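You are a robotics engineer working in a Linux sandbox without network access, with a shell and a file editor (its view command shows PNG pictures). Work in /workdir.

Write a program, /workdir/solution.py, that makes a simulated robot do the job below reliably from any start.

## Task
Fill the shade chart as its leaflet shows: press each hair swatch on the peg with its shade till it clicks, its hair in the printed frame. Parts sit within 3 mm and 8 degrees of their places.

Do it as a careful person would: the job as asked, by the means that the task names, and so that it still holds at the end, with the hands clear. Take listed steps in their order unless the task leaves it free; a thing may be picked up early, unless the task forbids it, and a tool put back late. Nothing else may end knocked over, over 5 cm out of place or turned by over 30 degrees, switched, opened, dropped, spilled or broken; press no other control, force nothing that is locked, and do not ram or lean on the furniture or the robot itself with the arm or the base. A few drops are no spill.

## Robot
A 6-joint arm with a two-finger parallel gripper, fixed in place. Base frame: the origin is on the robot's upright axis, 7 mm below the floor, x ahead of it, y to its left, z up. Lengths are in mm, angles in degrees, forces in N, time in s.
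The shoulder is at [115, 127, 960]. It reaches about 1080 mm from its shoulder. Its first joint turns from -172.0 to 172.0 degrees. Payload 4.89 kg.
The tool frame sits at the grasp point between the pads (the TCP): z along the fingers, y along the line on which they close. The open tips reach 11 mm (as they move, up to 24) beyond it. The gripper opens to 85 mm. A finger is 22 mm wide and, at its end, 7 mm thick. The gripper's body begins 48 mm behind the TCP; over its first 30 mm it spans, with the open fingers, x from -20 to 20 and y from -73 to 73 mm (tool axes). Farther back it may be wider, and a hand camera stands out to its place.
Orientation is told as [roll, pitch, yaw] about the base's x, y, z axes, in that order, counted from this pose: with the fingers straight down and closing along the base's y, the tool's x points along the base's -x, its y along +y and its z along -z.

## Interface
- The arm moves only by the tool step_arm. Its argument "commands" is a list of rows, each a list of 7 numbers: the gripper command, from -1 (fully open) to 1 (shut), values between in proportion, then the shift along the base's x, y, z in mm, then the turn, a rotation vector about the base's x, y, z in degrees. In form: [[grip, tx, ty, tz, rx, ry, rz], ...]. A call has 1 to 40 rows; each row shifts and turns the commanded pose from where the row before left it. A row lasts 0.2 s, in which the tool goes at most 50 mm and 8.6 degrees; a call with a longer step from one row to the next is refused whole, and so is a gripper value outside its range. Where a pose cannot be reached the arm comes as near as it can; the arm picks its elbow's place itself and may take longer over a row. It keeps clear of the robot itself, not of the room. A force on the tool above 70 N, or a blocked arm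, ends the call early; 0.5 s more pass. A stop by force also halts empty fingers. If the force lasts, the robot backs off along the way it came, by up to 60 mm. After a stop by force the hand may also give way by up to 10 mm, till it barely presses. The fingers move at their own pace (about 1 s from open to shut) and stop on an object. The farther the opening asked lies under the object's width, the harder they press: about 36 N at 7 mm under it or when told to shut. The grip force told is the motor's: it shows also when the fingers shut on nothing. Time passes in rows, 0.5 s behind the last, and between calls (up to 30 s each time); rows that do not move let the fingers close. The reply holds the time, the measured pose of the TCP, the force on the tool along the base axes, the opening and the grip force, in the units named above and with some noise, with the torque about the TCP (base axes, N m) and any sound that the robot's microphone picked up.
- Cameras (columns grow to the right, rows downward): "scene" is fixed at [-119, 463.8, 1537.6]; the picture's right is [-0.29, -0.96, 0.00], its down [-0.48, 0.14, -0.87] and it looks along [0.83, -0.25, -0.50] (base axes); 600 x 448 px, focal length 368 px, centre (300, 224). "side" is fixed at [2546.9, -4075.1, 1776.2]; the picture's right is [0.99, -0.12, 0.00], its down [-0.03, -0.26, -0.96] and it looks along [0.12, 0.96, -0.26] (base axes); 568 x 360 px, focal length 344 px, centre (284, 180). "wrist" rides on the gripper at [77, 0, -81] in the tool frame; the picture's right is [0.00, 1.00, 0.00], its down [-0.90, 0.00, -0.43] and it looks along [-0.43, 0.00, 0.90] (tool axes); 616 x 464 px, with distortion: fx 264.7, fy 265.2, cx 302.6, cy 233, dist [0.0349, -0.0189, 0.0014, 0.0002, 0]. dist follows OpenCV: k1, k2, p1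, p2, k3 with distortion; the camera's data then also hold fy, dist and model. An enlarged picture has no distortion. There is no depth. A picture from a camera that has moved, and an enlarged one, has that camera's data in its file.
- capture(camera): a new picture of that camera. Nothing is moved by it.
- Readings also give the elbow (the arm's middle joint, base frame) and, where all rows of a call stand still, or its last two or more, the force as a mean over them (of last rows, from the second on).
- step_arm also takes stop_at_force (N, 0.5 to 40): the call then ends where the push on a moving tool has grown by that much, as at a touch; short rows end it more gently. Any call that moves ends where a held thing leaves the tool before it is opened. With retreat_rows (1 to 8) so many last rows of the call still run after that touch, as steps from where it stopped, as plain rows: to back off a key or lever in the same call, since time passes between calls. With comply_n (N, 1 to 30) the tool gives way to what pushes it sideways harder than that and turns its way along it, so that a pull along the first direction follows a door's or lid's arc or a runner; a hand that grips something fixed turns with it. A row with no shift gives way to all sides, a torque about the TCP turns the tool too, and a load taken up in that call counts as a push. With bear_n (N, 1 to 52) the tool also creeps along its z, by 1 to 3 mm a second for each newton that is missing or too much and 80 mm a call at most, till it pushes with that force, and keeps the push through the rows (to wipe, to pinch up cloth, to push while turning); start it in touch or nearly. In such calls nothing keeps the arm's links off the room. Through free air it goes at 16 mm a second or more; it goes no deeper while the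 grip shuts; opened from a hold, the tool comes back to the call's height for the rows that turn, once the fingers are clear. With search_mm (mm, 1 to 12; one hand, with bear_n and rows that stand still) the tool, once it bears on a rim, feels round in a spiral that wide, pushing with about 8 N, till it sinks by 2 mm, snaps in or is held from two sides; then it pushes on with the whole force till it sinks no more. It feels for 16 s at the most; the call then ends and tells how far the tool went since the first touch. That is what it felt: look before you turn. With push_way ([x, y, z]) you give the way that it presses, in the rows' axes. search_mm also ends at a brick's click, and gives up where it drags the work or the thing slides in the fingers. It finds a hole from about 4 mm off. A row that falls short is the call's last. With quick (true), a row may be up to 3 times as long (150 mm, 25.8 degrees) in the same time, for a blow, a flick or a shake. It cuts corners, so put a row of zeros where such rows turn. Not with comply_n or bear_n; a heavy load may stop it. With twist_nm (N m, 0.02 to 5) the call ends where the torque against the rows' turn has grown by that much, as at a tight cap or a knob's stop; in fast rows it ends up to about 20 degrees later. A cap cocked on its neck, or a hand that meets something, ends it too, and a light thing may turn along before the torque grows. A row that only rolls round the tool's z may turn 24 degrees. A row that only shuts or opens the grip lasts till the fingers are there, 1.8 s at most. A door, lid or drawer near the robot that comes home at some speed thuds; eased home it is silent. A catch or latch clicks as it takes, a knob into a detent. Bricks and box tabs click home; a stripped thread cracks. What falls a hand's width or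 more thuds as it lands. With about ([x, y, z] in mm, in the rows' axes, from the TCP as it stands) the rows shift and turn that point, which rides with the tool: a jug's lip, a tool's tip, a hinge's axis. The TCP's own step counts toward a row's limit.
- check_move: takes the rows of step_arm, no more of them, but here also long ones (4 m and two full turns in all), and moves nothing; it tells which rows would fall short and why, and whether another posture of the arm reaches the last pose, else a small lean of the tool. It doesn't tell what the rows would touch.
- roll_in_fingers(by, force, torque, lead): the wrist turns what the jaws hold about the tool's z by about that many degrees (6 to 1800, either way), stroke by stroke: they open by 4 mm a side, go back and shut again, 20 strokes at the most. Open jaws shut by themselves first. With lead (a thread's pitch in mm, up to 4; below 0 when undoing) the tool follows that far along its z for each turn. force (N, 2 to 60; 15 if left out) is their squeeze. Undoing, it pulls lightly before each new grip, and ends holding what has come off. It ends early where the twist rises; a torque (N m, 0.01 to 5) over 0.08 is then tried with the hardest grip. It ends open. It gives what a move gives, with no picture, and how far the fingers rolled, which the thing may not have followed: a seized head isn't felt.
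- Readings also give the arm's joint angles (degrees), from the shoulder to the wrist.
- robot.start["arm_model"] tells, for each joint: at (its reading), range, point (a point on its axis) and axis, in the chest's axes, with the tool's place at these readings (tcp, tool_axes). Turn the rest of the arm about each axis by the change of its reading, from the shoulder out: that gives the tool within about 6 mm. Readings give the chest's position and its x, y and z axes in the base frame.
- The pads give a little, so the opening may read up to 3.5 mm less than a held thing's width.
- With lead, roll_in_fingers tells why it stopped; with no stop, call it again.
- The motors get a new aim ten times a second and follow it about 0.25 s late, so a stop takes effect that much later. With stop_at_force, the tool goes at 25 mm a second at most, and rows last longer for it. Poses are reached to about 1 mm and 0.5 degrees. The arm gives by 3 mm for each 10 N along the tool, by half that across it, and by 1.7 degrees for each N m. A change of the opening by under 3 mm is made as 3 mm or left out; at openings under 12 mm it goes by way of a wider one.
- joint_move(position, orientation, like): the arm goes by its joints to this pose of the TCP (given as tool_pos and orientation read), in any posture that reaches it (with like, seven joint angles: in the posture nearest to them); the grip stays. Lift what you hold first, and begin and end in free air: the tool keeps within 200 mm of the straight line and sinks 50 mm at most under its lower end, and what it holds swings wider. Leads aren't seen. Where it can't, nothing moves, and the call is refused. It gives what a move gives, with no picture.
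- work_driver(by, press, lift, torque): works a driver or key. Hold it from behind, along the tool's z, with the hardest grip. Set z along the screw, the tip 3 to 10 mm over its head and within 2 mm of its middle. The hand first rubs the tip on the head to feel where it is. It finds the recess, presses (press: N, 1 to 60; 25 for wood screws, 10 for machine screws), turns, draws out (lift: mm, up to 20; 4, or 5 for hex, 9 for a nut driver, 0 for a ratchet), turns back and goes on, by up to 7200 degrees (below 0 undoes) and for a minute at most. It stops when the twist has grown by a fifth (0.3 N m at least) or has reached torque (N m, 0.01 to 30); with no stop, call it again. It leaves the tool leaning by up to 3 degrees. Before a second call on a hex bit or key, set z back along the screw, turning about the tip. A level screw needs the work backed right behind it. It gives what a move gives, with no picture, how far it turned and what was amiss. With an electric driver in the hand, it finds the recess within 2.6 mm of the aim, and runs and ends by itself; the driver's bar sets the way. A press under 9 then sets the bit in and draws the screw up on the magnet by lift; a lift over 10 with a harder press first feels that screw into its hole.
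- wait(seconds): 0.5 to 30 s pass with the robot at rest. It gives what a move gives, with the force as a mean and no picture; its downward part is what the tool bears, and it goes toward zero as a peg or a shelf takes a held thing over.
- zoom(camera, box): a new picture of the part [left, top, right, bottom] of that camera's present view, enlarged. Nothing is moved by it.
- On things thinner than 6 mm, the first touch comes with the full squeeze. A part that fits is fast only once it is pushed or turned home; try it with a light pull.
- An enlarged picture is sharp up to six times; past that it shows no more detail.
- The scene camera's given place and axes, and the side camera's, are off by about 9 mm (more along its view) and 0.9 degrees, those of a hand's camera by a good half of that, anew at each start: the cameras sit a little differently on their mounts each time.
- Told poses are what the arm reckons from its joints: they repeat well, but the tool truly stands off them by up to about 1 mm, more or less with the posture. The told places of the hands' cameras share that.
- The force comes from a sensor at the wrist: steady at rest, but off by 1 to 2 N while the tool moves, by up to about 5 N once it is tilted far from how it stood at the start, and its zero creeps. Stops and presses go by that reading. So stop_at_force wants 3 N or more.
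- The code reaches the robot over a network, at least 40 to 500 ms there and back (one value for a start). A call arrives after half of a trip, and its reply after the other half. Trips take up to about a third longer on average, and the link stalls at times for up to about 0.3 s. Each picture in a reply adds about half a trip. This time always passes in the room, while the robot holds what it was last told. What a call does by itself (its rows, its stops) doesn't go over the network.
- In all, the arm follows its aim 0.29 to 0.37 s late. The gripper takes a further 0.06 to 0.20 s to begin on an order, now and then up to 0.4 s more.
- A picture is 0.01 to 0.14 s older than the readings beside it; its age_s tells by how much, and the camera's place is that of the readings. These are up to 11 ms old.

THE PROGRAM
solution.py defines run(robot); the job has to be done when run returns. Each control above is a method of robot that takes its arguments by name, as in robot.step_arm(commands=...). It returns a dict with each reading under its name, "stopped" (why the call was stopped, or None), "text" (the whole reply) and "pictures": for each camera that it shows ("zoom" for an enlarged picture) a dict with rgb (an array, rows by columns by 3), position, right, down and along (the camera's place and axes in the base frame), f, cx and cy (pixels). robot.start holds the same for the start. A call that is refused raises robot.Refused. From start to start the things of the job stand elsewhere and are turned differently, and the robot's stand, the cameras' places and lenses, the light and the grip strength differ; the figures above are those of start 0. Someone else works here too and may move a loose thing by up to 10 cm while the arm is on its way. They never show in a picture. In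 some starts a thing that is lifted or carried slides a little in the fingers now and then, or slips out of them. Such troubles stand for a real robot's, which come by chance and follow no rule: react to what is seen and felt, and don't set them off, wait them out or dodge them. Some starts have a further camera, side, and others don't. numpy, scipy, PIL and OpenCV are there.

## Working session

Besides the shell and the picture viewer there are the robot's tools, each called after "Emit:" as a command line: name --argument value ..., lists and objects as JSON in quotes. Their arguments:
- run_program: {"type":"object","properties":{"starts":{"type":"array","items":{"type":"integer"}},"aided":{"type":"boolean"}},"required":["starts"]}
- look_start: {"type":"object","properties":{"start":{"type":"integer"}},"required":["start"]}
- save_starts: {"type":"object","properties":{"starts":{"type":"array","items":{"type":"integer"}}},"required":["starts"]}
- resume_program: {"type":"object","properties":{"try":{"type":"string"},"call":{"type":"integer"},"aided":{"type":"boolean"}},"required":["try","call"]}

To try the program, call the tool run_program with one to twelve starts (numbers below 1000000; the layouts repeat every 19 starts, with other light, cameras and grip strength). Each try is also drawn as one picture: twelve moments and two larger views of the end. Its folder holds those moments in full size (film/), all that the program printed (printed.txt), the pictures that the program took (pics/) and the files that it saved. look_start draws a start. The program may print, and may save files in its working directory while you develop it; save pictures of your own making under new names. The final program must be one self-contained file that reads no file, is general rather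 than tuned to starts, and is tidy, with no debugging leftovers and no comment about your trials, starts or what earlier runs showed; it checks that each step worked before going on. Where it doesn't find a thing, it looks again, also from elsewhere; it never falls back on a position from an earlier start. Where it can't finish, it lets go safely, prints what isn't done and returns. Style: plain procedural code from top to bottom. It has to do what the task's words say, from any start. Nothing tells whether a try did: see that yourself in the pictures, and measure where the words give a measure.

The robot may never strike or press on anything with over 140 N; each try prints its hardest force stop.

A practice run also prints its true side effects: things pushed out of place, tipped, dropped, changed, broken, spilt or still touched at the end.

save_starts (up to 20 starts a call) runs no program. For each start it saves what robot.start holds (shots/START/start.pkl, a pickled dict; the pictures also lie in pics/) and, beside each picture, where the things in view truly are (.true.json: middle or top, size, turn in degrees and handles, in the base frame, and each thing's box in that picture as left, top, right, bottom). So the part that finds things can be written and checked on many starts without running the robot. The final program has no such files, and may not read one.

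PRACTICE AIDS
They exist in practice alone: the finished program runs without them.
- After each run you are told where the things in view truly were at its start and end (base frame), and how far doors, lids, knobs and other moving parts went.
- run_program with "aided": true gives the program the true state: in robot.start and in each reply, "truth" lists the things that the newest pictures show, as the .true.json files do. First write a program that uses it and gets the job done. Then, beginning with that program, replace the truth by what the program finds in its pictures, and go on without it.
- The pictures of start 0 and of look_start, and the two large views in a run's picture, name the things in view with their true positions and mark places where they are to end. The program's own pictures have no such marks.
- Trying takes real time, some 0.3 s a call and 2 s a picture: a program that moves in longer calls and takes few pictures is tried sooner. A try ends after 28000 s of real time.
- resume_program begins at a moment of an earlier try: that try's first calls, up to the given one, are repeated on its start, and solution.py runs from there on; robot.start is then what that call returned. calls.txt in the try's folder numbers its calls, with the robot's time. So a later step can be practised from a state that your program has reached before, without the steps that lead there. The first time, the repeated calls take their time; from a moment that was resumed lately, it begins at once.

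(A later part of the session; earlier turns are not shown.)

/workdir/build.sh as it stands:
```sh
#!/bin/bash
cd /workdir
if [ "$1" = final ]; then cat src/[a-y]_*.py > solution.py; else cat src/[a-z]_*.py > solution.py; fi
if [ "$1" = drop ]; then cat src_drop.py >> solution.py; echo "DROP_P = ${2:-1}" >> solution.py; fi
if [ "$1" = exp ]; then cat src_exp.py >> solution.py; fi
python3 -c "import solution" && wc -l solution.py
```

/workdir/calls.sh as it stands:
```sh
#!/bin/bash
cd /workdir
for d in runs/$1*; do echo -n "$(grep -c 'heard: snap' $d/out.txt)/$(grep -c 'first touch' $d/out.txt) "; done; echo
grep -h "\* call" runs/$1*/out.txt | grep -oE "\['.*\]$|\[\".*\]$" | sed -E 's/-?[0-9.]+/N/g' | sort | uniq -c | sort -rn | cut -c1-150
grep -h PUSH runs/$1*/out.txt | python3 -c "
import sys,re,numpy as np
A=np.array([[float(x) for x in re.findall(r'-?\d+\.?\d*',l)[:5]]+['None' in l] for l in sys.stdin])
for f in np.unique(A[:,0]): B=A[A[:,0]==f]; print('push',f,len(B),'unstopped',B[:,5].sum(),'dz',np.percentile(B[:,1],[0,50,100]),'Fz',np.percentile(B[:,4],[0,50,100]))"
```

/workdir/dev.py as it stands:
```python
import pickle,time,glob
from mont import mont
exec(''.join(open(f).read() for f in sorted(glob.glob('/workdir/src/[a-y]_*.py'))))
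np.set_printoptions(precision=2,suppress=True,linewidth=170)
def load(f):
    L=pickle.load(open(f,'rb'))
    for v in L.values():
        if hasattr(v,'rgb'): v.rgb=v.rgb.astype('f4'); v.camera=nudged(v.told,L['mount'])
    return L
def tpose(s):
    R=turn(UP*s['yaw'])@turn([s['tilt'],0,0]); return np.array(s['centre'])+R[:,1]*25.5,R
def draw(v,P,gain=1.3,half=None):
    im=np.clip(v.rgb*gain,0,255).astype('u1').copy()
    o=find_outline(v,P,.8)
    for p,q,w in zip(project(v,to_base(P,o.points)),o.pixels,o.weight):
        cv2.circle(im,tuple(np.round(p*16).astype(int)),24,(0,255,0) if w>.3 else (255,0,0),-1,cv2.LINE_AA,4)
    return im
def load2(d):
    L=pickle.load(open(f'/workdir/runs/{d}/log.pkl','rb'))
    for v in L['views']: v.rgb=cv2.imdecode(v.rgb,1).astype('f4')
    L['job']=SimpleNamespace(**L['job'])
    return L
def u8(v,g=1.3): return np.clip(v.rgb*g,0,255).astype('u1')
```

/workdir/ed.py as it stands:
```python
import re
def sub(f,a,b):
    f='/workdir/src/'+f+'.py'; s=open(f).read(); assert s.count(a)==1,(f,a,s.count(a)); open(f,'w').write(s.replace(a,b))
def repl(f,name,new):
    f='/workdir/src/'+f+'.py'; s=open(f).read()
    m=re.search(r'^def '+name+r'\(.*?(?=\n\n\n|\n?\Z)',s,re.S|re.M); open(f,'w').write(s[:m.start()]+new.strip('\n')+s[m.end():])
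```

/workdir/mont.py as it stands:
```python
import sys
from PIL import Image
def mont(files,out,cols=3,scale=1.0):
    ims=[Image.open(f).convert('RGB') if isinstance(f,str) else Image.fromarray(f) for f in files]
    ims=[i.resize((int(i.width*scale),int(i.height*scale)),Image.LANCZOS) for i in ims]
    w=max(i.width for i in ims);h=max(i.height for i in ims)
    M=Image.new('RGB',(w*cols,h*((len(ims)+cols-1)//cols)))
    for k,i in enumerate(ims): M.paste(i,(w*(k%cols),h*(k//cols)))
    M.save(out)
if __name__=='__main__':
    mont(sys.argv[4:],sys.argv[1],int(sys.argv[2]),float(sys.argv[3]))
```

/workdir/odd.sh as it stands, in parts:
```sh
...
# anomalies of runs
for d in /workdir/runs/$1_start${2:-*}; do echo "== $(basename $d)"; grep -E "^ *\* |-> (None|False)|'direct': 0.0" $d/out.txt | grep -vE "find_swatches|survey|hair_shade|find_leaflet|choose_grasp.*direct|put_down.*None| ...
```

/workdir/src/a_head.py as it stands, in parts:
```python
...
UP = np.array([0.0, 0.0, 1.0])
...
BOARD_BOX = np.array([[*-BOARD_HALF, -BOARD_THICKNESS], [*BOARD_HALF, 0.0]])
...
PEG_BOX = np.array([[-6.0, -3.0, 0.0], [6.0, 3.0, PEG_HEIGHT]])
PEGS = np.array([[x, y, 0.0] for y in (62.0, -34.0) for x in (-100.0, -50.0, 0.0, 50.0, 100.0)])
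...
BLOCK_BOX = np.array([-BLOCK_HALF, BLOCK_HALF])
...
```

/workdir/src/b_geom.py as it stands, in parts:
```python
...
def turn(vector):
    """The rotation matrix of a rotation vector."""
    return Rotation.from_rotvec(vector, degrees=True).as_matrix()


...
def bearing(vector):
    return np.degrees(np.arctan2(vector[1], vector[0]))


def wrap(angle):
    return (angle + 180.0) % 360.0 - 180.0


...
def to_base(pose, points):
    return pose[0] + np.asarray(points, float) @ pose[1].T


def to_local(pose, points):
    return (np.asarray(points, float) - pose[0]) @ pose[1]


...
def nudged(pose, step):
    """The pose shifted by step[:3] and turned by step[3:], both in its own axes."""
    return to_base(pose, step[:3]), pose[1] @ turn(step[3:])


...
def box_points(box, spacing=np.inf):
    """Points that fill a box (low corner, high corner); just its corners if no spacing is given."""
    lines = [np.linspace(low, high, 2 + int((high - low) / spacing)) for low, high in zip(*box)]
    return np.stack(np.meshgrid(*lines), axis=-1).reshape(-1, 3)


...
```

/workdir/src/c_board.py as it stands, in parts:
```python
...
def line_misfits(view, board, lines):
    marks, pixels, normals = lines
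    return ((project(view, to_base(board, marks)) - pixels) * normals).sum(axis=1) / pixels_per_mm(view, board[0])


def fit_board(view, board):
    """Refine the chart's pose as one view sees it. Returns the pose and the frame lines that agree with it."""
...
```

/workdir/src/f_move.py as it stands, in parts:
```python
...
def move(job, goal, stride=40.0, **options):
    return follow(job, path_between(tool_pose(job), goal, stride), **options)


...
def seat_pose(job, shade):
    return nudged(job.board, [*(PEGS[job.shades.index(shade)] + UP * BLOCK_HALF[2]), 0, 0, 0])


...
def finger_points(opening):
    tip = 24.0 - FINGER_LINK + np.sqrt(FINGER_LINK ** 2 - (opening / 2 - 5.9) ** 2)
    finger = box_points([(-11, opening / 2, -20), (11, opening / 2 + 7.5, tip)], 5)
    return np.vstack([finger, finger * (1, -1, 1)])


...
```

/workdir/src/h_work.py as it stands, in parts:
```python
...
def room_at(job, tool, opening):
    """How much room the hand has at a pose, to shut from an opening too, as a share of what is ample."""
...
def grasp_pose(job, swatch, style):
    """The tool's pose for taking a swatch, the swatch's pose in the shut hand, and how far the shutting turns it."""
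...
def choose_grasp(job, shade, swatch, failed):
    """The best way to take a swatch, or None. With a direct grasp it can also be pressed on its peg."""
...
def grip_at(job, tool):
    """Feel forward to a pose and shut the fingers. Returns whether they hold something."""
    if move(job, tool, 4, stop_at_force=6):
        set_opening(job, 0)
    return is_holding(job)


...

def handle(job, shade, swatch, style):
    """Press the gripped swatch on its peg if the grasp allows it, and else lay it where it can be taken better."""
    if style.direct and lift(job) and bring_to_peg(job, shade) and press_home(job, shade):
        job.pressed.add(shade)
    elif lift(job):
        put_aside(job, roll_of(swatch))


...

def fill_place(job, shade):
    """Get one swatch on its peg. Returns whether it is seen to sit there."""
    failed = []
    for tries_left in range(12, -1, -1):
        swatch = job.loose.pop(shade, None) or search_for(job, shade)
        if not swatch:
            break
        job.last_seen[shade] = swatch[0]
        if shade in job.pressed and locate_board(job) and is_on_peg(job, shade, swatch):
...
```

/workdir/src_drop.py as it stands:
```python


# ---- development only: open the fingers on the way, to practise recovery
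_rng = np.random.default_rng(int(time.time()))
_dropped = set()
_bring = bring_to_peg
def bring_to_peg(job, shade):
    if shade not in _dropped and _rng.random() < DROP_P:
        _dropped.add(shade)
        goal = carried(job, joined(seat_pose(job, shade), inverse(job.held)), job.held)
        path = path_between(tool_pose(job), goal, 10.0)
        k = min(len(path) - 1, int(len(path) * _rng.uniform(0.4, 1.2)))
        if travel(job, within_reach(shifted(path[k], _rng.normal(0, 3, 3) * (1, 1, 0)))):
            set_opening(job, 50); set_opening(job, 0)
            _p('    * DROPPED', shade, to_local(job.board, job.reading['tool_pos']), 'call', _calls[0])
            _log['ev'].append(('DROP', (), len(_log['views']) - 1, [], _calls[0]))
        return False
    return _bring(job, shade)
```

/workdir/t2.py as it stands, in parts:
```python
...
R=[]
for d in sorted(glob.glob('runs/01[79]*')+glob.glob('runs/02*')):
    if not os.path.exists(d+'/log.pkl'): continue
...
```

View /workdir/m_a3.png

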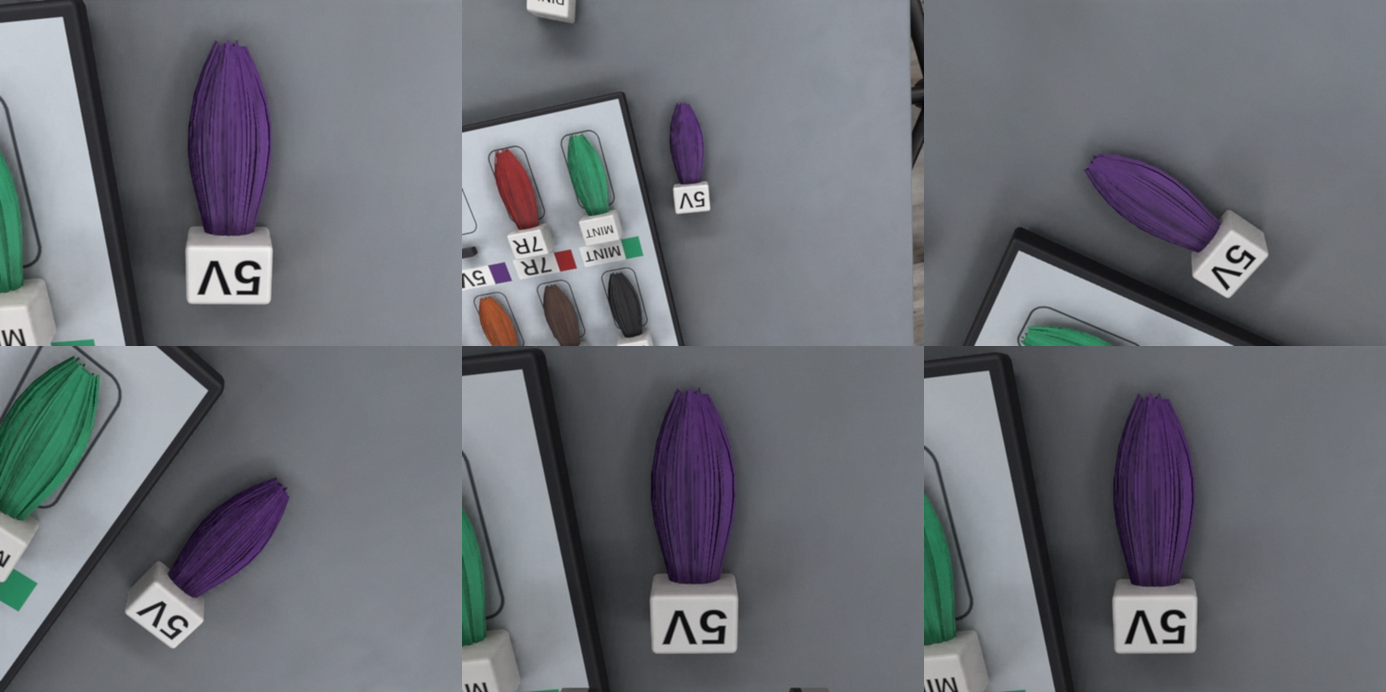

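```bash
cd /workdir && cat > t3.py <<'E'
from dev import *
import os,ast
P=[];F=[]
def edge_pts(box,sp=1.0):
    p=[]
    for ax in range(3):
        o=[a for a in range(3) if a!=ax]
        for i in (0,1):
            for j in (0,1):
                t=np.arange(box[0][ax],box[1][ax],sp); q=np.zeros((len(t),3)); q[:,ax]=t; q[:,o[0]]=box[i][o[0]]; q[:,o[1]]=box[j][o[1]]; p.append(q)
    return np.vstack(p)
for d in sorted(glob.glob('runs/01[3-9]*')+glob.glob('runs/02*')):
    if not os.path.exists(d+'/log.pkl'): continue
    L=pickle.load(open(d+'/log.pkl','rb')); J=SimpleNamespace(**L['job'])
    lines=open(d+'/out.txt').read().split('\n')
    tk=[i for i,l in enumerate(lines) if l.startswith('  take ')]
    ev=[e for e in L['ev'] if e[0]=='take']
    if len(tk)!=len(ev): continue
    for i,e in zip(tk,ev):
        try: st=SimpleNamespace(**ast.literal_eval(re.search(r'\{.*\}',lines[i])[0])); st.along; st.opening
        except Exception: continue
        J.board=L['views'][e[2]].board
        seated=[l.split()[1] for l in lines[:i] if l.startswith('fill_place') and 'True' in l]
        sw=[x for x in e[3] if isinstance(x,tuple)][0]
        tool=grasp_pose(J,sw,st)[0]
        stop='stopped in row' in lines[i-1] and 'force' in lines[i-1]
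        if stop: tool=np.array(ast.literal_eval(re.search(r'\[.*?\]',lines[i-1])[0])),tool[1]
        tip=finger_points(st.opening)[:,2].max()
        for kind,ob in (('board',to_base(J.board,edge_pts(BOARD_BOX))),('peg',np.vstack([to_base(J.board,p+edge_pts(PEG_BOX)) for p in PEGS])),('seated',np.vstack([np.zeros((1,3))]+[to_base(seat_pose(J,s),edge_pts(BLOCK_BOX*0.96)) for s in seated]))):
            q=to_local(tool,ob); q=q[(np.abs(q[:,0])<11)&(q[:,2]<tip+1.5)&(np.abs(q[:,1])>st.opening/2)&(np.abs(q[:,1])<st.opening/2+35)]
            if len(q):
                th=np.abs(q[:,1])-st.opening/2; h=tip-q[:,2]; k=np.argmin(th-0.5*h)
                (F if stop else P).append((round(th[k]-7-.5*h[k],1),round(th[k],1),round(h[k],1),round(q[k,0]),kind,d[5:],e[2],st.opening))
print('stopped'); [print(*f) for f in sorted(F)[:14]]
print('free'); [print(*f) for f in sorted(P)[:30]]
E
python3 t3.py; python3 -c "
from PIL import Image
a=Image.open('runs/022_start40/pics/000_wrist.png').crop((0,240,616,464)).resize((1232,448),Image.LANCZOS).point(lambda v:min(255,v*2.2)); a.save('m_a4.png')"
```

```text
stopped
0.2 10.4 6.4 -11 board 022_start40 123 36.0
0.4 10.4 6.0 -10 board 022_start40 113 36.0
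0.6 10.5 5.8 -11 board 022_start40 118 36.0
1.2 11.0 5.5 -10 board 020_start21 63 36.0
1.3 11.6 6.5 -10 board 022_start40 128 36.0
15.0 34.0 24.0 -10 seated 022_start40 123 36.0
15.2 34.0 23.6 -10 seated 022_start40 113 36.0
15.4 34.1 23.4 -10 seated 022_start40 118 36.0
15.9 34.5 23.2 -11 seated 020_start21 63 36.0
24.4 33.6 4.5 -7 seated 021_start51 109 36.0
free
-1.3 11.4 11.4 -11 board 017_start14 129 30.0
-0.9 11.3 10.4 -10 board 018_start2 60 36.0
-0.5 10.9 8.7 -11 board 020_start21 68 36.0
-0.3 11.2 8.9 -11 board 019_start21 68 36.0
0.8 12.4 9.3 -10 board 022_start40 133 30.0
1.0 12.5 9.0 -10 board 022_start40 84 36.0
1.8 13.5 9.4 10 board 017_start0 40 36.0
1.8 13.5 9.5 -11 board 021_start51 143 30.0
2.1 13.8 9.5 -11 board 019_start32 61 30.0
2.3 11.0 3.4 0 peg 021_start51 147 36.0
2.8 14.3 8.9 -11 board 021_start51 53 36.0
3.3 14.7 8.9 -10 board 019_start32 45 36.0
3.3 15.5 10.4 -10 board 017_start16 55 36.0
4.0 15.9 9.7 -10 board 020_start24 38 36.0
5.9 14.4 3.1 -11 board 019_start20 54 36.0
6.4 19.8 12.8 7 seated 017_start16 65 36.0
6.5 20.1 13.2 10 seated 017_start16 146 36.0
7.0 20.6 13.3 9 seated 017_start15 69 36.0
7.2 15.2 2.0 -1 peg 022_start46 127 36.0
7.3 15.9 3.2 -11 board 021_start39 91 36.0
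7.4 20.0 11.3 -10 seated 022_start47 95 36.0
7.6 19.0 8.9 10 board 020_start37 36 36.0
7.6 20.1 10.9 -11 seated 022_start55 58 36.0
7.6 20.1 11.0 10 seated 022_start44 94 36.0
7.8 14.1 -1.4 -10 board 022_start42 94 30.0
7.9 15.9 2.1 11 seated 022_start40 52 30.0
8.2 19.7 9.0 10 board 021_start39 111 36.0
8.3 20.4 10.2 8 seated 022_start55 83 36.0
9.0 17.6 3.2 -9 peg 022_start40 64 36.0
9.1 16.5 0.8 -11 seated 022_start46 110 36.0
```

View /workdir/m_a4.png

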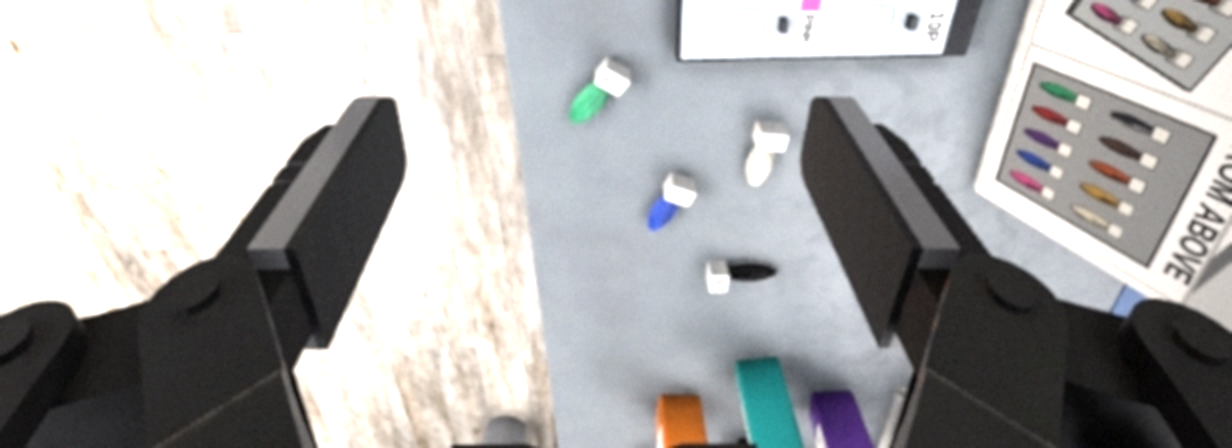

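```bash
cd /workdir && python3 - <<'E'
from ed import *
sub('f_move','''    finger = box_points([(-11, opening / 2, -20), (11, opening / 2 + 7.5, tip)], 5)
''','''    pad, backing = box_points([(-11, 0, -20), (11, 7.5, tip)], 5), box_points([(-8, 10, -20), (8, 13, tip - 6)], 5)
    finger = np.vstack([pad, backing]) + (0, opening / 2, 0)
''')
sub('h_work','''move(job, tool, 4, stop_at_force=6)''','''move(job, tool, 2.5, stop_at_force=6)''')
sub('h_work','''            handle(job, shade, swatch, style)
''','''            failed.clear()
            handle(job, shade, swatch, style)
''')
E
cat > t4.py <<'E'
from dev import *
import os,ast,sys
from multiprocessing import Pool
def one(d):
    out=[]
    L=pickle.load(open(d+'/log.pkl','rb')); J=SimpleNamespace(**L['job'])
    cg=[e for e in L['ev'] if e[0]=='choose_grasp']
    first={}
    for e in cg: first.setdefault(e[3][0],e[3][1])
    J.seated=set()
    for e in L['ev']:
        if e[0]=='fill_place' and e[4]: J.seated.add(e[3][0])
        if e[0]=='choose_grasp':
            sh,sw=e[3][:2]; J.board=L['views'][e[2]].board
            J.loose={k:v for k,v in first.items() if k!=sh and k not in J.seated}
            t=time.time(); s=choose_grasp(J,sh,sw,[])
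            f=lambda s: s and ' '.join(k[:2]+str(round(float(v),1)) for k,v in vars(s).items() if v)
            room=s and round(room_at(J,grasp_pose(J,sw,s)[0],s.opening),2)
            out.append((d[5:],e[2],sh,f(e[4]),'=>',f(s),room,round(time.time()-t,1)))
    return out
R=sum(Pool(4).map(one,[d for d in sorted(glob.glob('runs/01[79]*')+glob.glob('runs/02*')) if os.path.exists(d+'/log.pkl')]),[])
print(len(R),'changed',sum(r[3]!=r[5] for r in R),'none',sum(r[5] is None for r in R))
for r in R:
    if r[5] is None or r[6]<0.75 or (r[3] and 'di' in r[3] and 'di' not in r[5]): print(*r)
E
OMP_NUM_THREADS=1 python3 t4.py | head -40
```

```text
612 changed 124 none 0
017_start14 88 MINT ri10.5 op36.0 => ri10.5 op36.0 0.65 4.2
017_start14 145 PINK sp8.0 ri10.5 op36.0 => sp8.0 ri10.5 op36.0 0.35 26.8
017_start15 124 BLUE sp90.0 ri10.5 op30.0 => sp90.0 ri10.5 op30.0 0.74 6.5
017_start15 140 PINK sp90.0 ri10.5 op30.0 => sp90.0 ri10.5 op30.0 0.45 17.3
017_start16 82 9G ri10.5 op36.0 => ri10.5 op36.0 0.37 10.8
017_start16 151 PINK pi-15.0 ro-5.0 sp90.0 ri10.5 op30.0 => pi-15.0 ro-5.0 sp90.0 ri10.5 op30.0 0.58 17.6
019_start21 37 5N pi-3.0 ri1.5 op36.0 di1.0 => pi-3.0 ri1.5 op36.0 di1.0 0.51 0.8
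019_start23 58 5V pi-15.0 ri4.5 op36.0 di1.0 => pi-15.0 ri4.5 op36.0 di1.0 0.67 0.9
019_start25 30 5N pi-12.0 ri8.0 op36.0 di1.0 => pi-12.0 ri8.0 op36.0 di1.0 0.33 2.1
019_start29 38 6C pi36.0 al-34.0 op36.0 => pi36.0 al-34.0 op36.0 0.54 6.0
020_start21 38 5N pi-3.0 ri1.5 op36.0 di1.0 => pi-3.0 ri1.5 op36.0 di1.0 0.46 0.9
020_start27 72 5V pi18.0 ri4.5 op36.0 di1.0 => pi18.0 ri4.5 op36.0 di1.0 0.41 4.4
021_start39 118 5V ri10.5 op36.0 => ri10.5 op36.0 0.45 7.7
021_start49 88 5V ri10.5 op36.0 => ri10.5 op36.0 0.45 8.9
022_start40 168 BLUE ri8.0 op36.0 di1.0 => ri8.0 op36.0 di1.0 0.74 0.4
022_start40 204 5V ri14.0 op30.0 => ri14.0 op30.0 0.52 3.0
022_start42 57 6C ri8.0 op36.0 di1.0 => ri8.0 op36.0 di1.0 0.7 0.4
022_start42 101 5V pi-15.0 ri8.0 op36.0 di1.0 => pi-15.0 ri8.0 op36.0 di1.0 0.68 1.0
022_start42 114 5V pi15.0 ri8.0 op36.0 di1.0 => pi15.0 ri8.0 op36.0 di1.0 0.66 1.5
022_start42 126 BLUE ri8.0 op36.0 di1.0 => ri8.0 op36.0 di1.0 0.57 1.1
022_start44 41 5N pi-12.0 ri8.0 op36.0 di1.0 => pi-12.0 ri8.0 op36.0 di1.0 0.32 2.3
022_start46 105 5V pi18.0 ri4.5 op36.0 di1.0 => pi18.0 ri4.5 op36.0 di1.0 0.42 3.2
022_start55 65 9G pi15.0 ro15.0 ri10.5 op36.0 => pi15.0 ro15.0 ri10.5 op36.0 0.64 18.5
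022_start55 114 5V ri10.5 op36.0 => ri10.5 op36.0 0.65 2.0
```

```bash
cd /workdir && sed -i 's/^for r in R:/pickle.dump(R,open("t4.pkl","wb"))\nfor r in []:/' t4.py && OMP_NUM_THREADS=1 python3 t4.py && python3 - <<'E'
import pickle,collections
R=pickle.load(open('/workdir/t4.pkl','rb'))
C=collections.Counter((r[3],r[5]) for r in R if r[3]!=r[5] and r[0]>='020')
print(sum(r[0]>='020' for r in R),sum(C.values()))
for k,v in C.most_common(22): print(v,k)
E
```

```text
612 changed 124 none 0
340 26
8 ('ri1.5 al10.0 op36.0', 'ri1.5 op36.0 di1.0')
6 ('ri1.5 op36.0 di1.0', 'ri8.0 op36.0 di1.0')
3 ('ri1.5 op36.0 di1.0', 'ri4.5 op36.0 di1.0')
2 ('ri1.5 al-10.0 op36.0', 'ri1.5 op36.0 di1.0')
1 ('ri1.5 op36.0 di1.0', 'ri1.5 op30.0 di1.0')
1 ('sp90.0 ri10.5 op30.0', 'sp8.0 ri1.5 op36.0 di1.0')
1 ('ri1.5 al10.0 op36.0', 'al-34.0 op36.0')
1 ('ri1.5 al10.0 op36.0', 'ro-5.0 ri10.5 op36.0')
1 ('ri1.5 op30.0 di1.0', 'ri8.0 op30.0 di1.0')
1 ('ri1.5 al-10.0 op36.0', 'ri8.0 op36.0 di1.0')
1 ('ri1.5 al10.0 op30.0', 'ri8.0 op36.0 di1.0')
```

```bash
cd /workdir && ./build.sh drop 0.9
```

```text
1417 solution.py
```

Emit:
run_program --starts '[40,53,54,56,43]'

```text
start 40: the program ran to its end; ended at 912 s after 512 calls; force stops 0; side effects: none; picture: runs/023_start40/film.png
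truly, at the start (base frame, mm): shade chart board middle [331.0, 675.0, 748.0], turned 2.0 degrees; hair swatch middle [723.0, 647.0, 745.0], turned 179.0 degrees; hair swatch middle [116.0, 807.0, 745.0], turned 27.0 degrees; hair swatch middle [331.0, 491.0, 745.0], turned -72.0 degrees; hair swatch middle [101.0, 520.0, 745.0], turned -128.0 degrees; hair swatch middle [571.0, 649.0, 745.0], turned 85.0 degrees; hair swatch middle [506.0, 500.0, 745.0], turned 56.0 degrees; hair swatch middle [76.0, 673.0, 745.0], turned -95.0 degrees; hair swatch middle [166.0, 606.0, 745.0], turned -4.0 degrees; hair swatch middle [631.0, 567.0, 745.0], turned 68.0 degrees; hair swatch middle [221.0, 478.0, 745.0], turned -19.0 degrees
truly, at the end (base frame, mm): shade chart board middle [330.0, 674.0, 748.0], turned 2.0 degrees; hair swatch middle [228.0, 708.0, 760.0], turned 1.0 degrees; hair swatch middle [279.0, 709.0, 760.0], turned 2.0 degrees; hair swatch middle [328.0, 711.0, 760.0], turned 1.0 degrees; hair swatch middle [378.0, 713.0, 760.0], turned 1.0 degrees; hair swatch middle [428.0, 714.0, 760.0], turned 2.0 degrees; hair swatch middle [232.0, 612.0, 760.0], turned 2.0 degrees; hair swatch middle [281.0, 613.0, 760.0], turned 2.0 degrees; hair swatch middle [331.0, 615.0, 760.0], turned 2.0 degrees; hair swatch middle [382.0, 617.0, 760.0], turned 2.0 degrees; hair swatch middle [431.0, 618.0, 760.0], turned 2.0 degrees; shade chart leaflet middle [395.0, 930.0, 870.0], turned 3.0 degrees
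The chart is filled.

start 53: the program ran to its end; ended at 958 s after 544 calls; force stops 0; side effects: none; picture: runs/023_start53/film.png
truly, at the start (base frame, mm): shade chart board middle [432.0, 634.0, 758.0], turned -8.0 degrees; hair swatch middle [689.0, 577.0, 755.0], turned 125.0 degrees; hair swatch middle [252.0, 738.0, 755.0], turned 92.0 degrees; hair swatch middle [502.0, 436.0, 755.0], turned -30.0 degrees; hair swatch middle [253.0, 482.0, 755.0], turned -171.0 degrees; hair swatch middle [626.0, 632.0, 755.0], turned 161.0 degrees; hair swatch middle [201.0, 857.0, 755.0], turned 158.0 degrees; hair swatch middle [193.0, 656.0, 755.0], turned -35.0 degrees; hair swatch middle [426.0, 454.0, 755.0], turned 158.0 degrees; hair swatch middle [156.0, 514.0, 755.0], turned 154.0 degrees
truly, at the end (base frame, mm): shade chart board middle [435.0, 629.0, 758.0], turned -9.0 degrees; hair swatch middle [341.0, 680.0, 770.0], turned -9.0 degrees; hair swatch middle [390.0, 672.0, 770.0], turned -10.0 degrees; hair swatch middle [439.0, 665.0, 770.0], turned -10.0 degrees; hair swatch middle [489.0, 657.0, 770.0], turned -9.0 degrees; hair swatch middle [539.0, 650.0, 770.0], turned -8.0 degrees; hair swatch middle [327.0, 585.0, 770.0], turned -9.0 degrees; hair swatch middle [376.0, 578.0, 770.0], turned -10.0 degrees; hair swatch middle [425.0, 570.0, 770.0], turned -9.0 degrees; hair swatch middle [475.0, 562.0, 770.0], turned -8.0 degrees; hair swatch middle [524.0, 555.0, 770.0], turned -10.0 degrees; shade chart leaflet middle [483.0, 868.0, 880.0], turned -6.0 degrees
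The chart is filled.

start 54: the program ran to its end; ended at 1019 s after 535 calls; force stops 0; side effects: none; picture: runs/023_start54/film.png
truly, at the start (base frame, mm): shade chart board middle [253.0, 671.0, 758.0], turned 2.0 degrees; hair swatch middle [439.0, 784.0, 755.0], turned -35.0 degrees; hair swatch middle [79.0, 763.0, 755.0], turned -174.0 degrees; hair swatch middle [483.0, 678.0, 755.0], turned 9.0 degrees; hair swatch middle [63.0, 497.0, 755.0], turned -12.0 degrees; hair swatch middle [363.0, 496.0, 755.0], turned 126.0 degrees; hair swatch middle [575.0, 787.0, 755.0], turned 123.0 degrees; hair swatch middle [5.0, 651.0, 755.0], turned 20.0 degrees; hair swatch middle [79.0, 646.0, 755.0], turned 18.0 degrees; hair swatch middle [545.0, 516.0, 755.0], turned 72.0 degrees; hair swatch middle [-12.0, 558.0, 755.0], turned -138.0 degrees
truly, at the end (base frame, mm): shade chart board middle [254.0, 669.0, 758.0], turned 1.0 degrees; hair swatch middle [154.0, 704.0, 770.0], turned 1.0 degrees; hair swatch middle [203.0, 705.0, 770.0], turned 1.0 degrees; hair swatch middle [254.0, 706.0, 770.0], turned 1.0 degrees; hair swatch middle [303.0, 707.0, 770.0], turned 0.0 degrees; hair swatch middle [354.0, 708.0, 770.0], turned 2.0 degrees; hair swatch middle [155.0, 608.0, 770.0], turned 0.0 degrees; hair swatch middle [205.0, 609.0, 770.0], turned 1.0 degrees; hair swatch middle [255.0, 610.0, 770.0], turned 0.0 degrees; hair swatch middle [305.0, 611.0, 770.0], turned 1.0 degrees; hair swatch middle [355.0, 612.0, 770.0], turned 1.0 degrees; shade chart leaflet middle [233.0, 923.0, 879.0], turned 2.0 degrees
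The chart is filled.

start 56: the program ran to its end; ended at 1137 s after 595 calls; force stops 0; side effects: none; picture: runs/023_start56/film.png
truly, at the start (base frame, mm): shade chart board middle [605.0, 367.0, 759.0], turned -43.0 degrees; hair swatch middle [800.0, 244.0, 756.0], turned -42.0 degrees; hair swatch middle [501.0, 504.0, 756.0], turned -33.0 degrees; hair swatch middle [773.0, 115.0, 756.0], turned -70.0 degrees; hair swatch middle [504.0, 605.0, 756.0], turned 135.0 degrees; hair swatch middle [558.0, 140.0, 756.0], turned 158.0 degrees; hair swatch middle [660.0, 142.0, 756.0], turned -95.0 degrees; hair swatch middle [405.0, 510.0, 756.0], turned 22.0 degrees; hair swatch middle [388.0, 289.0, 756.0], turned -161.0 degrees; hair swatch middle [891.0, 222.0, 756.0], turned 173.0 degrees; hair swatch middle [310.0, 409.0, 756.0], turned 24.0 degrees
truly, at the end (base frame, mm): shade chart board middle [605.0, 367.0, 759.0], turned -43.0 degrees; hair swatch middle [557.0, 462.0, 771.0], turned -42.0 degrees; hair swatch middle [593.0, 428.0, 771.0], turned -43.0 degrees; hair swatch middle [630.0, 394.0, 771.0], turned -43.0 degrees; hair swatch middle [667.0, 360.0, 771.0], turned -43.0 degrees; hair swatch middle [704.0, 326.0, 771.0], turned -42.0 degrees; hair swatch middle [491.0, 391.0, 771.0], turned -43.0 degrees; hair swatch middle [528.0, 357.0, 771.0], turned -43.0 degrees; hair swatch middle [565.0, 324.0, 771.0], turned -43.0 degrees; hair swatch middle [602.0, 290.0, 771.0], turned -43.0 degrees; hair swatch middle [639.0, 256.0, 771.0], turned -42.0 degrees; shade chart leaflet middle [766.0, 533.0, 880.0], turned -42.0 degrees
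The chart is filled.

start 43: the program ran to its end; ended at 934 s after 547 calls; force stops 0; side effects: none; picture: runs/023_start43/film.png
truly, at the start (base frame, mm): shade chart board middle [635.0, 360.0, 748.0], turned -42.0 degrees; hair swatch middle [674.0, 133.0, 746.0], turned -53.0 degrees; hair swatch middle [452.0, 539.0, 746.0], turned 136.0 degrees; hair swatch middle [756.0, 65.0, 746.0], turned -162.0 degrees; hair swatch middle [596.0, 161.0, 746.0], turned -20.0 degrees; hair swatch middle [919.0, 235.0, 746.0], turned 152.0 degrees; hair swatch middle [741.0, 187.0, 746.0], turned -159.0 degrees; hair swatch middle [392.0, 318.0, 746.0], turned 48.0 degrees; hair swatch middle [402.0, 443.0, 746.0], turned -100.0 degrees; hair swatch middle [518.0, 218.0, 746.0], turned -6.0 degrees; hair swatch middle [547.0, 578.0, 746.0], turned -95.0 degrees
truly, at the end (base frame, mm): shade chart board middle [635.0, 360.0, 748.0], turned -43.0 degrees; hair swatch middle [586.0, 454.0, 761.0], turned -43.0 degrees; hair swatch middle [623.0, 421.0, 761.0], turned -44.0 degrees; hair swatch middle [660.0, 386.0, 761.0], turned -42.0 degrees; hair swatch middle [696.0, 353.0, 761.0], turned -43.0 degrees; hair swatch middle [733.0, 319.0, 761.0], turned -43.0 degrees; hair swatch middle [521.0, 384.0, 761.0], turned -44.0 degrees; hair swatch middle [558.0, 350.0, 761.0], turned -43.0 degrees; hair swatch middle [594.0, 316.0, 761.0], turned -43.0 degrees; hair swatch middle [631.0, 282.0, 761.0], turned -43.0 degrees; hair swatch middle [668.0, 248.0, 761.0], turned -42.0 degrees; shade chart leaflet middle [809.0, 537.0, 870.0], turned -44.0 degrees
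The chart is filled.
```

```bash
cd /workdir && ./calls.sh 023; for d in runs/023*; do echo $d $(grep -c DROPPED $d/out.txt) $(grep "^fill_place" $d/out.txt | awk '{print $2":"$4}' | tr '\n' ' '); done; python3 story.py 023 2>&1 | grep -E "==|FAIL|NO|.{260}" | cut -c1-700
```

```text
10/1 10/2 10/8 10/1 10/0 
     60 ["stopped in row N: the force on the tool changed by as much as was asked; the commanded pose now lies on the row's line, as far along as the 
     49 ['heard: snap', "stopped in row N: the force on the tool changed by as much as was asked; the commanded pose now lies on the row's line, as fa
     11 ['the tool went since the first touch: [N, N, N]', 'stopped in row N: it sank and bears again, or is held from two sides; the commanded pose i
      3 ['stopped in row N: the held thing left the tool; the commanded pose is now the measured one']
      1 ['the tool went since the first touch: [N, N, N]', 'heard: snap', 'stopped in row N: it sank and bears again, or is held from two sides; the c
push 9.0 50 unstopped 0.0 dz [-10.1   -8.35  -0.2 ] Fz [-6.7  1.1  2. ]
push 28.0 50 unstopped 0.0 dz [-2.3 -1.3 -0.1] Fz [-0.3   2.95  5.7 ]
push 40.0 1 unstopped 0.0 dz [-4. -4. -4.] Fz [1.9 1.9 1.9]
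runs/023_start40 9 1N:True 5N:True 6C:True 9G:True 10P:True MINT:True 7R:True 5V:True BLUE:True PINK:True
runs/023_start43 9 1N:True 5N:True 6C:True 9G:True 10P:True MINT:True 7R:True 5V:True BLUE:True PINK:True
runs/023_start53 10 1N:True 5N:True 6C:True 9G:True 10P:True MINT:True 7R:True 5V:True BLUE:True PINK:True
runs/023_start54 9 1N:True 5N:True 6C:True 9G:True 10P:True MINT:True 7R:True 5V:True BLUE:True PINK:True
runs/023_start56 10 1N:True 5N:True 6C:True 9G:True 10P:True MINT:True 7R:True 5V:True BLUE:True PINK:True
== runs/023_start40
6C OK G(ri1.5 D) TAKE-FAIL51 I55(99/95 r1 d2 h9) G(ri1.5 D) ok
== runs/023_start43
== runs/023_start53
1N OK G(sp180 ri1.5) HOVER_OVER-FAIL38 I41(100/95 r0 d2 h8) G(sp180 ri1.5) rest I45(100/96 r0 d2 h9) G(ri1.5 D) drop@92 I49(86/85 r-92 d1 h25) G(ri10) rest I53(100/96 r-0 d2 h10) G(ri1.5 D) ok
6C OK G(ri1.5 D) HOVER_OVER-FAIL70 I73(100/96 r0 d2 h10) G(ri1.5 D) drop@207 I77(99/89 r1 d1 h23) G(pi3 ri8 D) ok
== runs/023_start54
6C OK G(ri1.5 D) LIFT-FAIL46 I49(100/96 r-0 d2 h9) G(ri1.5 D) ok
MINT OK G(pi-3 ri1.5 D) drop@224 I73(100/97 r-0 d1 h9) G(al-34) TAKE-FAIL74 I78(100/98 r-1 d1 h9) G(pi6 ro10 ri10.5) rest I82(100/99 r-0 d2 h9) G(ri1.5 D) ok
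5V OK G(ri1.5 D) HOVER_OVER-FAIL99 I102(100/100 r-0 d1 h9) G(ri1.5 D) drop@351 I106(99/64 r-90 d2 h26) G(ri10) rest I110(100/98 r-1 d1 h9) G(ri1.5 D) ok
== runs/023_start56
5N OK G(ri1.5 D) drop@89 I42(97/100 r157 d15 h28) G(ro-5 ri10.5) rest I46(100/99 r-180 d13 h10) turn_over I51(100/98 r-1 d1 h9) G(ri1.5 D) TAKE-FAIL52 I58(100/96 r-1 d1 h9) G(ri1.5 al-10) rest I62(100/98 r-0 d2 h9) G(ri1.5 D) ok
```

```bash
cd /workdir && grep -E "solve_mount|read_shades" runs/023_start53/out.txt | cut -c1-330; grep -E "first touch|track_board|PUSH" runs/023_start53/out.txt | sed -E "s/'stopped in row.*//; s/stopped in.*//" | cut -c1-170 | head -50; grep -h "first touch" runs/02[0-3]*/out.txt | grep -oE "touch: \[[^]]*\]" | tr '\n' ' '
```

```text
  solve_mount [(namespace(rgb=array([[[ 87.,  87.,  90.],        [ 86.,  87.,  89.] <[435.9 637.  768.1] y81.9 up[ 0. -0.  1.]> -> ([ 2.34 -7.13  5.72  0.06 -0.45  1.02], <[432.5 633.9 759.8] y80.7 up[0. 0. 1.]>, 0.23) [0.0s]
  read_shades ['view2', 'view3', 'view4', 'view5', 'view6'] <[432.5 633.9 759.8] y80.7 up[0. 0. 1.]> -> (['1N', '5N', '6C', '9G', '10P', 'MINT', '7R', '5V', 'BLUE', 'PINK'], 0.06) [0.0s]
    track_board  view56 <[432.5 633.9 759.8] y80.7 up[0. 0. 1.]> -> True [0.0s]
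    PUSH 9 -3.6 [-0.5, 0.2, 0.5] 
    * call 132 226.1 [342.5, 708.4, 788.8] [0.4, 1.6, 81.7] [-0.1, 0.5, 1.6] 24.1 37.5 ['the tool went since the first touch: [-0.1, -0.9, -4.4]', 
    PUSH 28 -1.3 [-2.8, -1.8, 1.2] 
    track_board  view68 <[430.6 632.  759.8] y80.8 up[0. 0. 1.]> -> True [0.0s]
    PUSH 9 -0.2 [0.2, -0.1, 0.2] 
    * call 185 332.9 [391.8, 701.2, 789.0] [0.3, 1.5, 81.3] [-0.2, 0.0, 1.7] 24.1 37.8 ['the tool went since the first touch: [-0.5, -1.8, -6.3]', 
    PUSH 28 -1.4 [-3.1, -2.9, 3.4] 
    track_board  view80 <[430.4 633.  759.8] y80.8 up[0. 0. 1.]> -> True [0.0s]
    PUSH 9 -4.0 [-0.1, -0.2, 0.2] 
    * call 228 398.3 [441.0, 694.8, 793.0] [0.1, -1.8, 80.7] [0.0, 0.1, 2.2] 24.1 37.3 ['the tool went since the first touch: [-0.6, 0.0, -6.0]', 'heard: snap', 
    PUSH 28 -0.1 [-0.3, -0.9, 3.5] 
    track_board  view88 <[431.3 633.9 759.8] y80.7 up[0. 0. 1.]> -> True [0.0s]
    PUSH 9 -7.6 [-0.3, 0.5, 1.0] 
    PUSH 28 -1.4 [-3.0, -2.4, 4.4] 
    track_board  view96 <[431.5 635.  759.8] y80.8 up[0. 0. 1.]> -> True [0.0s]
    PUSH 9 -4.8 [-0.3, 0.2, 0.0] 
    * call 297 518.5 [541.2, 678.6, 789.3] [0.1, 0.4, 81.7] [0.0, 0.2, 1.5] 24.1 37.3 ['the tool went since the first touch: [0.6, -3.3, 0.2]', 
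    PUSH 28 -1.3 [-0.4, -0.3, 2.8] 
    track_board  view104 <[431.4 636.4 759.8] y80.7 up[0. 0. 1.]> -> True [0.0s]
    PUSH 9 -3.7 [0.1, 0.1, -0.1] 
    * call 332 587.5 [330.8, 612.8, 795.3] [0.2, 0.9, 81.3] [0.1, 0.6, 0.9] 24.1 37.6 ['the tool went since the first touch: [1.0, -2.2, 0.1]', 
    PUSH 28 -1.7 [-0.6, -0.6, 3.2] 
    track_board  view112 <[433.6 630.  759.8] y80.3 up[0. 0. 1.]> -> True [0.0s]
    PUSH 9 -7.4 [0.6, -0.6, 1.3] 
    PUSH 28 -1.4 [-2.9, -4.5, 4.6] 
    track_board  view124 <[434.4 630.7 759.8] y80.5 up[0. 0. 1.]> -> True [0.0s]
    PUSH 9 -3.9 [0.1, 0.1, -0.1] 
    * call 419 735.3 [429.3, 597.3, 789.4] [-0.1, 0.2, 81.1] [0.1, 0.3, 1.8] 24.1 37.9 ['the tool went since the first touch: [-1.0, -0.3, -4.6]', 
    PUSH 28 -1.4 [-1.9, -0.6, 1.4] 
    track_board  view136 <[434.6 631.2 759.8] y80.5 up[0. 0. 1.]> -> True [0.0s]
    PUSH 9 -3.4 [-0.2, -0.1, 0.2] 
    * call 472 838.0 [479.4, 587.5, 788.1] [0.5, 1.0, 82.1] [-0.1, 0.3, 1.4] 24.1 37.9 ['the tool went since the first touch: [-0.1, -3.6, -4.3]', 
    PUSH 28 -1.3 [-2.3, -1.6, 0.6] 
    track_board  view148 <[435.1 632.5 759.8] y80.5 up[0. 0. 1.]> -> True [0.0s]
    PUSH 9 -3.4 [-0.3, -0.1, 0.3] 
    * call 525 946.2 [528.7, 580.3, 788.9] [-0.2, 1.9, 80.2] [-0.2, -0.4, 1.7] 24.1 37.6 ['the tool went since the first touch: [-0.6, 0.3, -4.9]', 
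    PUSH 28 -1.4 [-2.3, -2.6, 1.4] 
  track_board  view151 <[437.3 627.6 759.8] y80.0 up[0. 0. 1.]> -> True [0.0s]
touch: [0.1, -0.2, -5.3] touch: [-0.6, -1.9, 0.1] touch: [-0.2, -1.2, -3.5] touch: [-0.4, -2.9, -4.2] touch: [-0.4, -2.3, -4.6] touch: [0.4, -1.9, -4.0] touch: [0.9, -2.0, 0.2] touch: [-0.1, -1.5, -4.2] touch: [0.4, -0.2, -5.4] touch: [-0.6, -2.2, -4.2] touch: [-0.1, -0.8, -5.9] touch: [0.5, -0.9, 0.2] touch: [-0.6, -0.7, -4.5] touch: [-2.3, 0.0, -4.3] touch: [0.7, -1.0, 0.2] touch: [0.7, -1.5, -4.6] touch: [-0.1, -2.9, -4.6] touch: [-0.4, -1.3, -5.7] touch: [0.1, -1.9, 0.2] touch: [-0.1, -0.1, 0.0] touch: [-2.0, -2.2, -4.5] touch: [-0.1, -0.9, -4.4] touch: [-0.5, -1.8, -6.3] touch: [-0.6, 0.0, -6.0] touch: [0.6, -3.3, 0.2] touch: [1.0, -2.2, 0.1] touch: [-1.0, -0.3, -4.6] touch: [-0.1, -3.6, -4.3] touch: [-0.6, 0.3, -4.9] touch: [1.7, -3.2, 0.2] 
```

```bash
cd /workdir && cat > t5.py <<'E'
from dev import *
import os
for d in sorted(glob.glob('runs/019*')+glob.glob('runs/02*')):
    L=pickle.load(open(d+'/log.pkl','rb'))
    e=[e for e in L['ev'] if e[0]=='solve_mount'][0]; m,b,mis=e[4]
    V=[v for v in L['views'] if v.where==('calibrate',)][-5:]
    S=[]
    for v in V:
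        v.rgb=cv2.imdecode(v.rgb,1).astype('f4'); v.camera=nudged(v.told,m); S.append((v,fit_board(v,b)[1])); v.f0=v.f; v.c0=v.centre.copy()
    def mf(x,mode):
        for v,_ in S:
            v.camera=nudged(v.told,x[:6]); v.f=v.f0*(1+x[10]/100*(mode>0)); v.centre=v.c0+(mode>1)*x[11:13]*v.f0/265
        return np.concatenate([line_misfits(v,(x[6:9],turn(UP*x[9])),l) for v,l in S]+[0.02*x[:6],0.01*x[10:]])
    out=[]
    for mode in (0,1,2):
        x=least_squares(mf,np.r_[m,b[0],bearing(b[1][:,0]),0,0,0],args=(mode,)).x; out.append((np.std(mf(x,mode)),x))
    T=[t for t in (V[0].truth or []) if 'board' in t['name']]
    n=open(d+'/out.txt').read().count('first touch') if d>'runs/02' else -1
    print(d[5:],n,np.array([o[0] for o in out]),'f',out[1][1][10].round(2),out[2][1][10:],'dm',(out[2][1]-out[0][1])[:3],*([b[0]-T[0]['centre'],round(wrap(bearing(b[1][:,0])-T[0]['yaw']),2)] if T else []))
E
python3 t5.py
```

```text
019_start20 -1 [0.1  0.09 0.09] f 0.05 [0.14 0.12 0.29] dm [ 0.07  0.09 -0.37] [-0.55  0.9   3.32] 0.04
019_start21 -1 [0.08 0.08 0.08] f -0.04 [-0.07  0.06 -0.1 ] dm [ 0.01 -0.02  0.18] [-0.11 -0.    3.34] -0.32
019_start23 -1 [0.16 0.16 0.15] f 0.19 [0.48 0.26 1.02] dm [ 0.11  0.37 -1.26] [ 0.05 -0.61  3.3 ] -0.79
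019_start24 -1 [0.12 0.12 0.11] f 0.16 [0.19 0.97 0.24] dm [ 0.37  0.07 -0.45] [-0.68  0.24  3.2 ] -1.04
019_start25 -1 [0.1 0.1 0.1] f 0.13 [0.18 0.33 0.13] dm [ 0.11  0.04 -0.4 ] [-0.25 -1.01  3.06] -0.57
019_start26 -1 [0.11 0.11 0.11] f -0.05 [-0.1   0.09 -0.17] dm [ 0.03 -0.05  0.25] [ 0.12 -0.11  3.53] 0.34
019_start27 -1 [0.08 0.08 0.08] f -0.14 [-0.21 -0.03 -0.22] dm [-0.01 -0.08  0.46] [-0.54  0.18  3.57] 0.23
019_start28 -1 [0.09 0.09 0.08] f -0.17 [-0.28  0.48 -0.33] dm [ 0.15 -0.08  0.63] [-0.48  0.81  3.82] 0.12
019_start29 -1 [0.09 0.09 0.09] f -0.01 [-0.01 -0.42 -0.06] dm [-0.15 -0.02  0.03] [-0.18  0.19  3.74] 0.62
019_start30 -1 [0.12 0.12 0.12] f 0.15 [0.29 0.45 0.44] dm [ 0.2  0.1 -0.7] [ 0.11 -1.    2.13] 0.22
019_start31 -1 [0.08 0.08 0.07] f 0.06 [ 0.03  0.3  -0.07] dm [ 0.12 -0.03 -0.02] [-0.23 -0.24  2.93] -0.13
019_start32 -1 [0.14 0.14 0.14] f 0.28 [0.44 0.14 0.48] dm [ 0.04  0.06 -1.04] [ 0.7  -0.23  3.33] -0.42
020_start21 1 [0.09 0.09 0.09] f -0.04 [-0.05 -0.29 -0.06] dm [-0.1  -0.02  0.12] [-0.1  -0.02  3.33] -0.01
020_start24 2 [0.12 0.12 0.1 ] f 0.02 [-0.    0.92  0.02] dm [ 0.32  0.   -0.  ] [-0.65  0.25  3.17] -0.98
020_start27 0 [0.06 0.06 0.06] f -0.05 [-0.1   0.1  -0.15] dm [ 0.03 -0.05  0.23] [-0.57  0.15  3.24] 0.26
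020_start31 1 [0.09 0.09 0.08] f -0.04 [-0.12  0.62 -0.2 ] dm [ 0.26 -0.06  0.3 ] [-0.31 -0.26  2.87] -0.16
020_start36 1 [0.09 0.09 0.08] f -0.02 [-0.12  0.41 -0.27] dm [ 0.15 -0.1   0.32] [-0.17  0.63  3.4 ] 0.05
020_start37 1 [0.14 0.14 0.14] f 0.22 [ 0.29 -0.02  0.2 ] dm [ 0.01  0.04 -0.62] [0.05 1.02 3.83] 0.75
021_start39 1 [0.08 0.08 0.08] f -0.06 [-0.03  0.11  0.11] dm [0.06 0.04 0.01]
021_start49 2 [0.07 0.07 0.07] f 0.04 [0.04 0.44 0.05] dm [ 0.18  0.01 -0.1 ]
021_start50 2 [0.14 0.14 0.14] f -0.09 [-0.17  0.46 -0.21] dm [ 0.2  -0.08  0.4 ]
021_start51 1 [0.09 0.08 0.08] f -0.2 [-0.42 -0.07 -0.6 ] dm [-0.02 -0.13  1.04]
022_start40 1 [0.14 0.14 0.14] f 0.15 [0.42 0.19 0.8 ] dm [ 0.09  0.29 -1.1 ]
022_start42 2 [0.14 0.14 0.14] f 0.04 [ 0.14 -0.18  0.3 ] dm [-0.06  0.1  -0.38]
022_start44 0 [0.08 0.08 0.08] f 0.09 [0.15 0.41 0.23] dm [ 0.14  0.06 -0.38]
022_start46 2 [0.06 0.06 0.06] f 0.08 [0.13 0.25 0.19] dm [ 0.1   0.06 -0.32]
022_start47 1 [0.09 0.09 0.09] f -0.1 [-0.21  0.13 -0.38] dm [ 0.01 -0.1   0.54]
022_start55 0 [0.16 0.16 0.15] f -0.08 [ 0.07 -0.4   0.42] dm [-0.12  0.17 -0.28]
023_start40 1 [0.11 0.11 0.11] f 0.14 [0.32 0.24 0.51] dm [ 0.1   0.18 -0.8 ]
023_start43 2 [0.15 0.14 0.13] f 0.18 [0.16 1.06 0.15] dm [ 0.34  0.03 -0.35]
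023_start53 8 [0.23 0.23 0.21] f -0.39 [-0.56  1.51 -0.62] dm [ 0.44 -0.18  1.24]
023_start54 1 [0.11 0.11 0.1 ] f -0.03 [0.   0.37 0.13] dm [ 0.15  0.05 -0.06]
023_start56 0 [0.08 0.07 0.07] f -0.12 [-0.1  -0.05  0.06] dm [-0.01  0.03  0.17]
```

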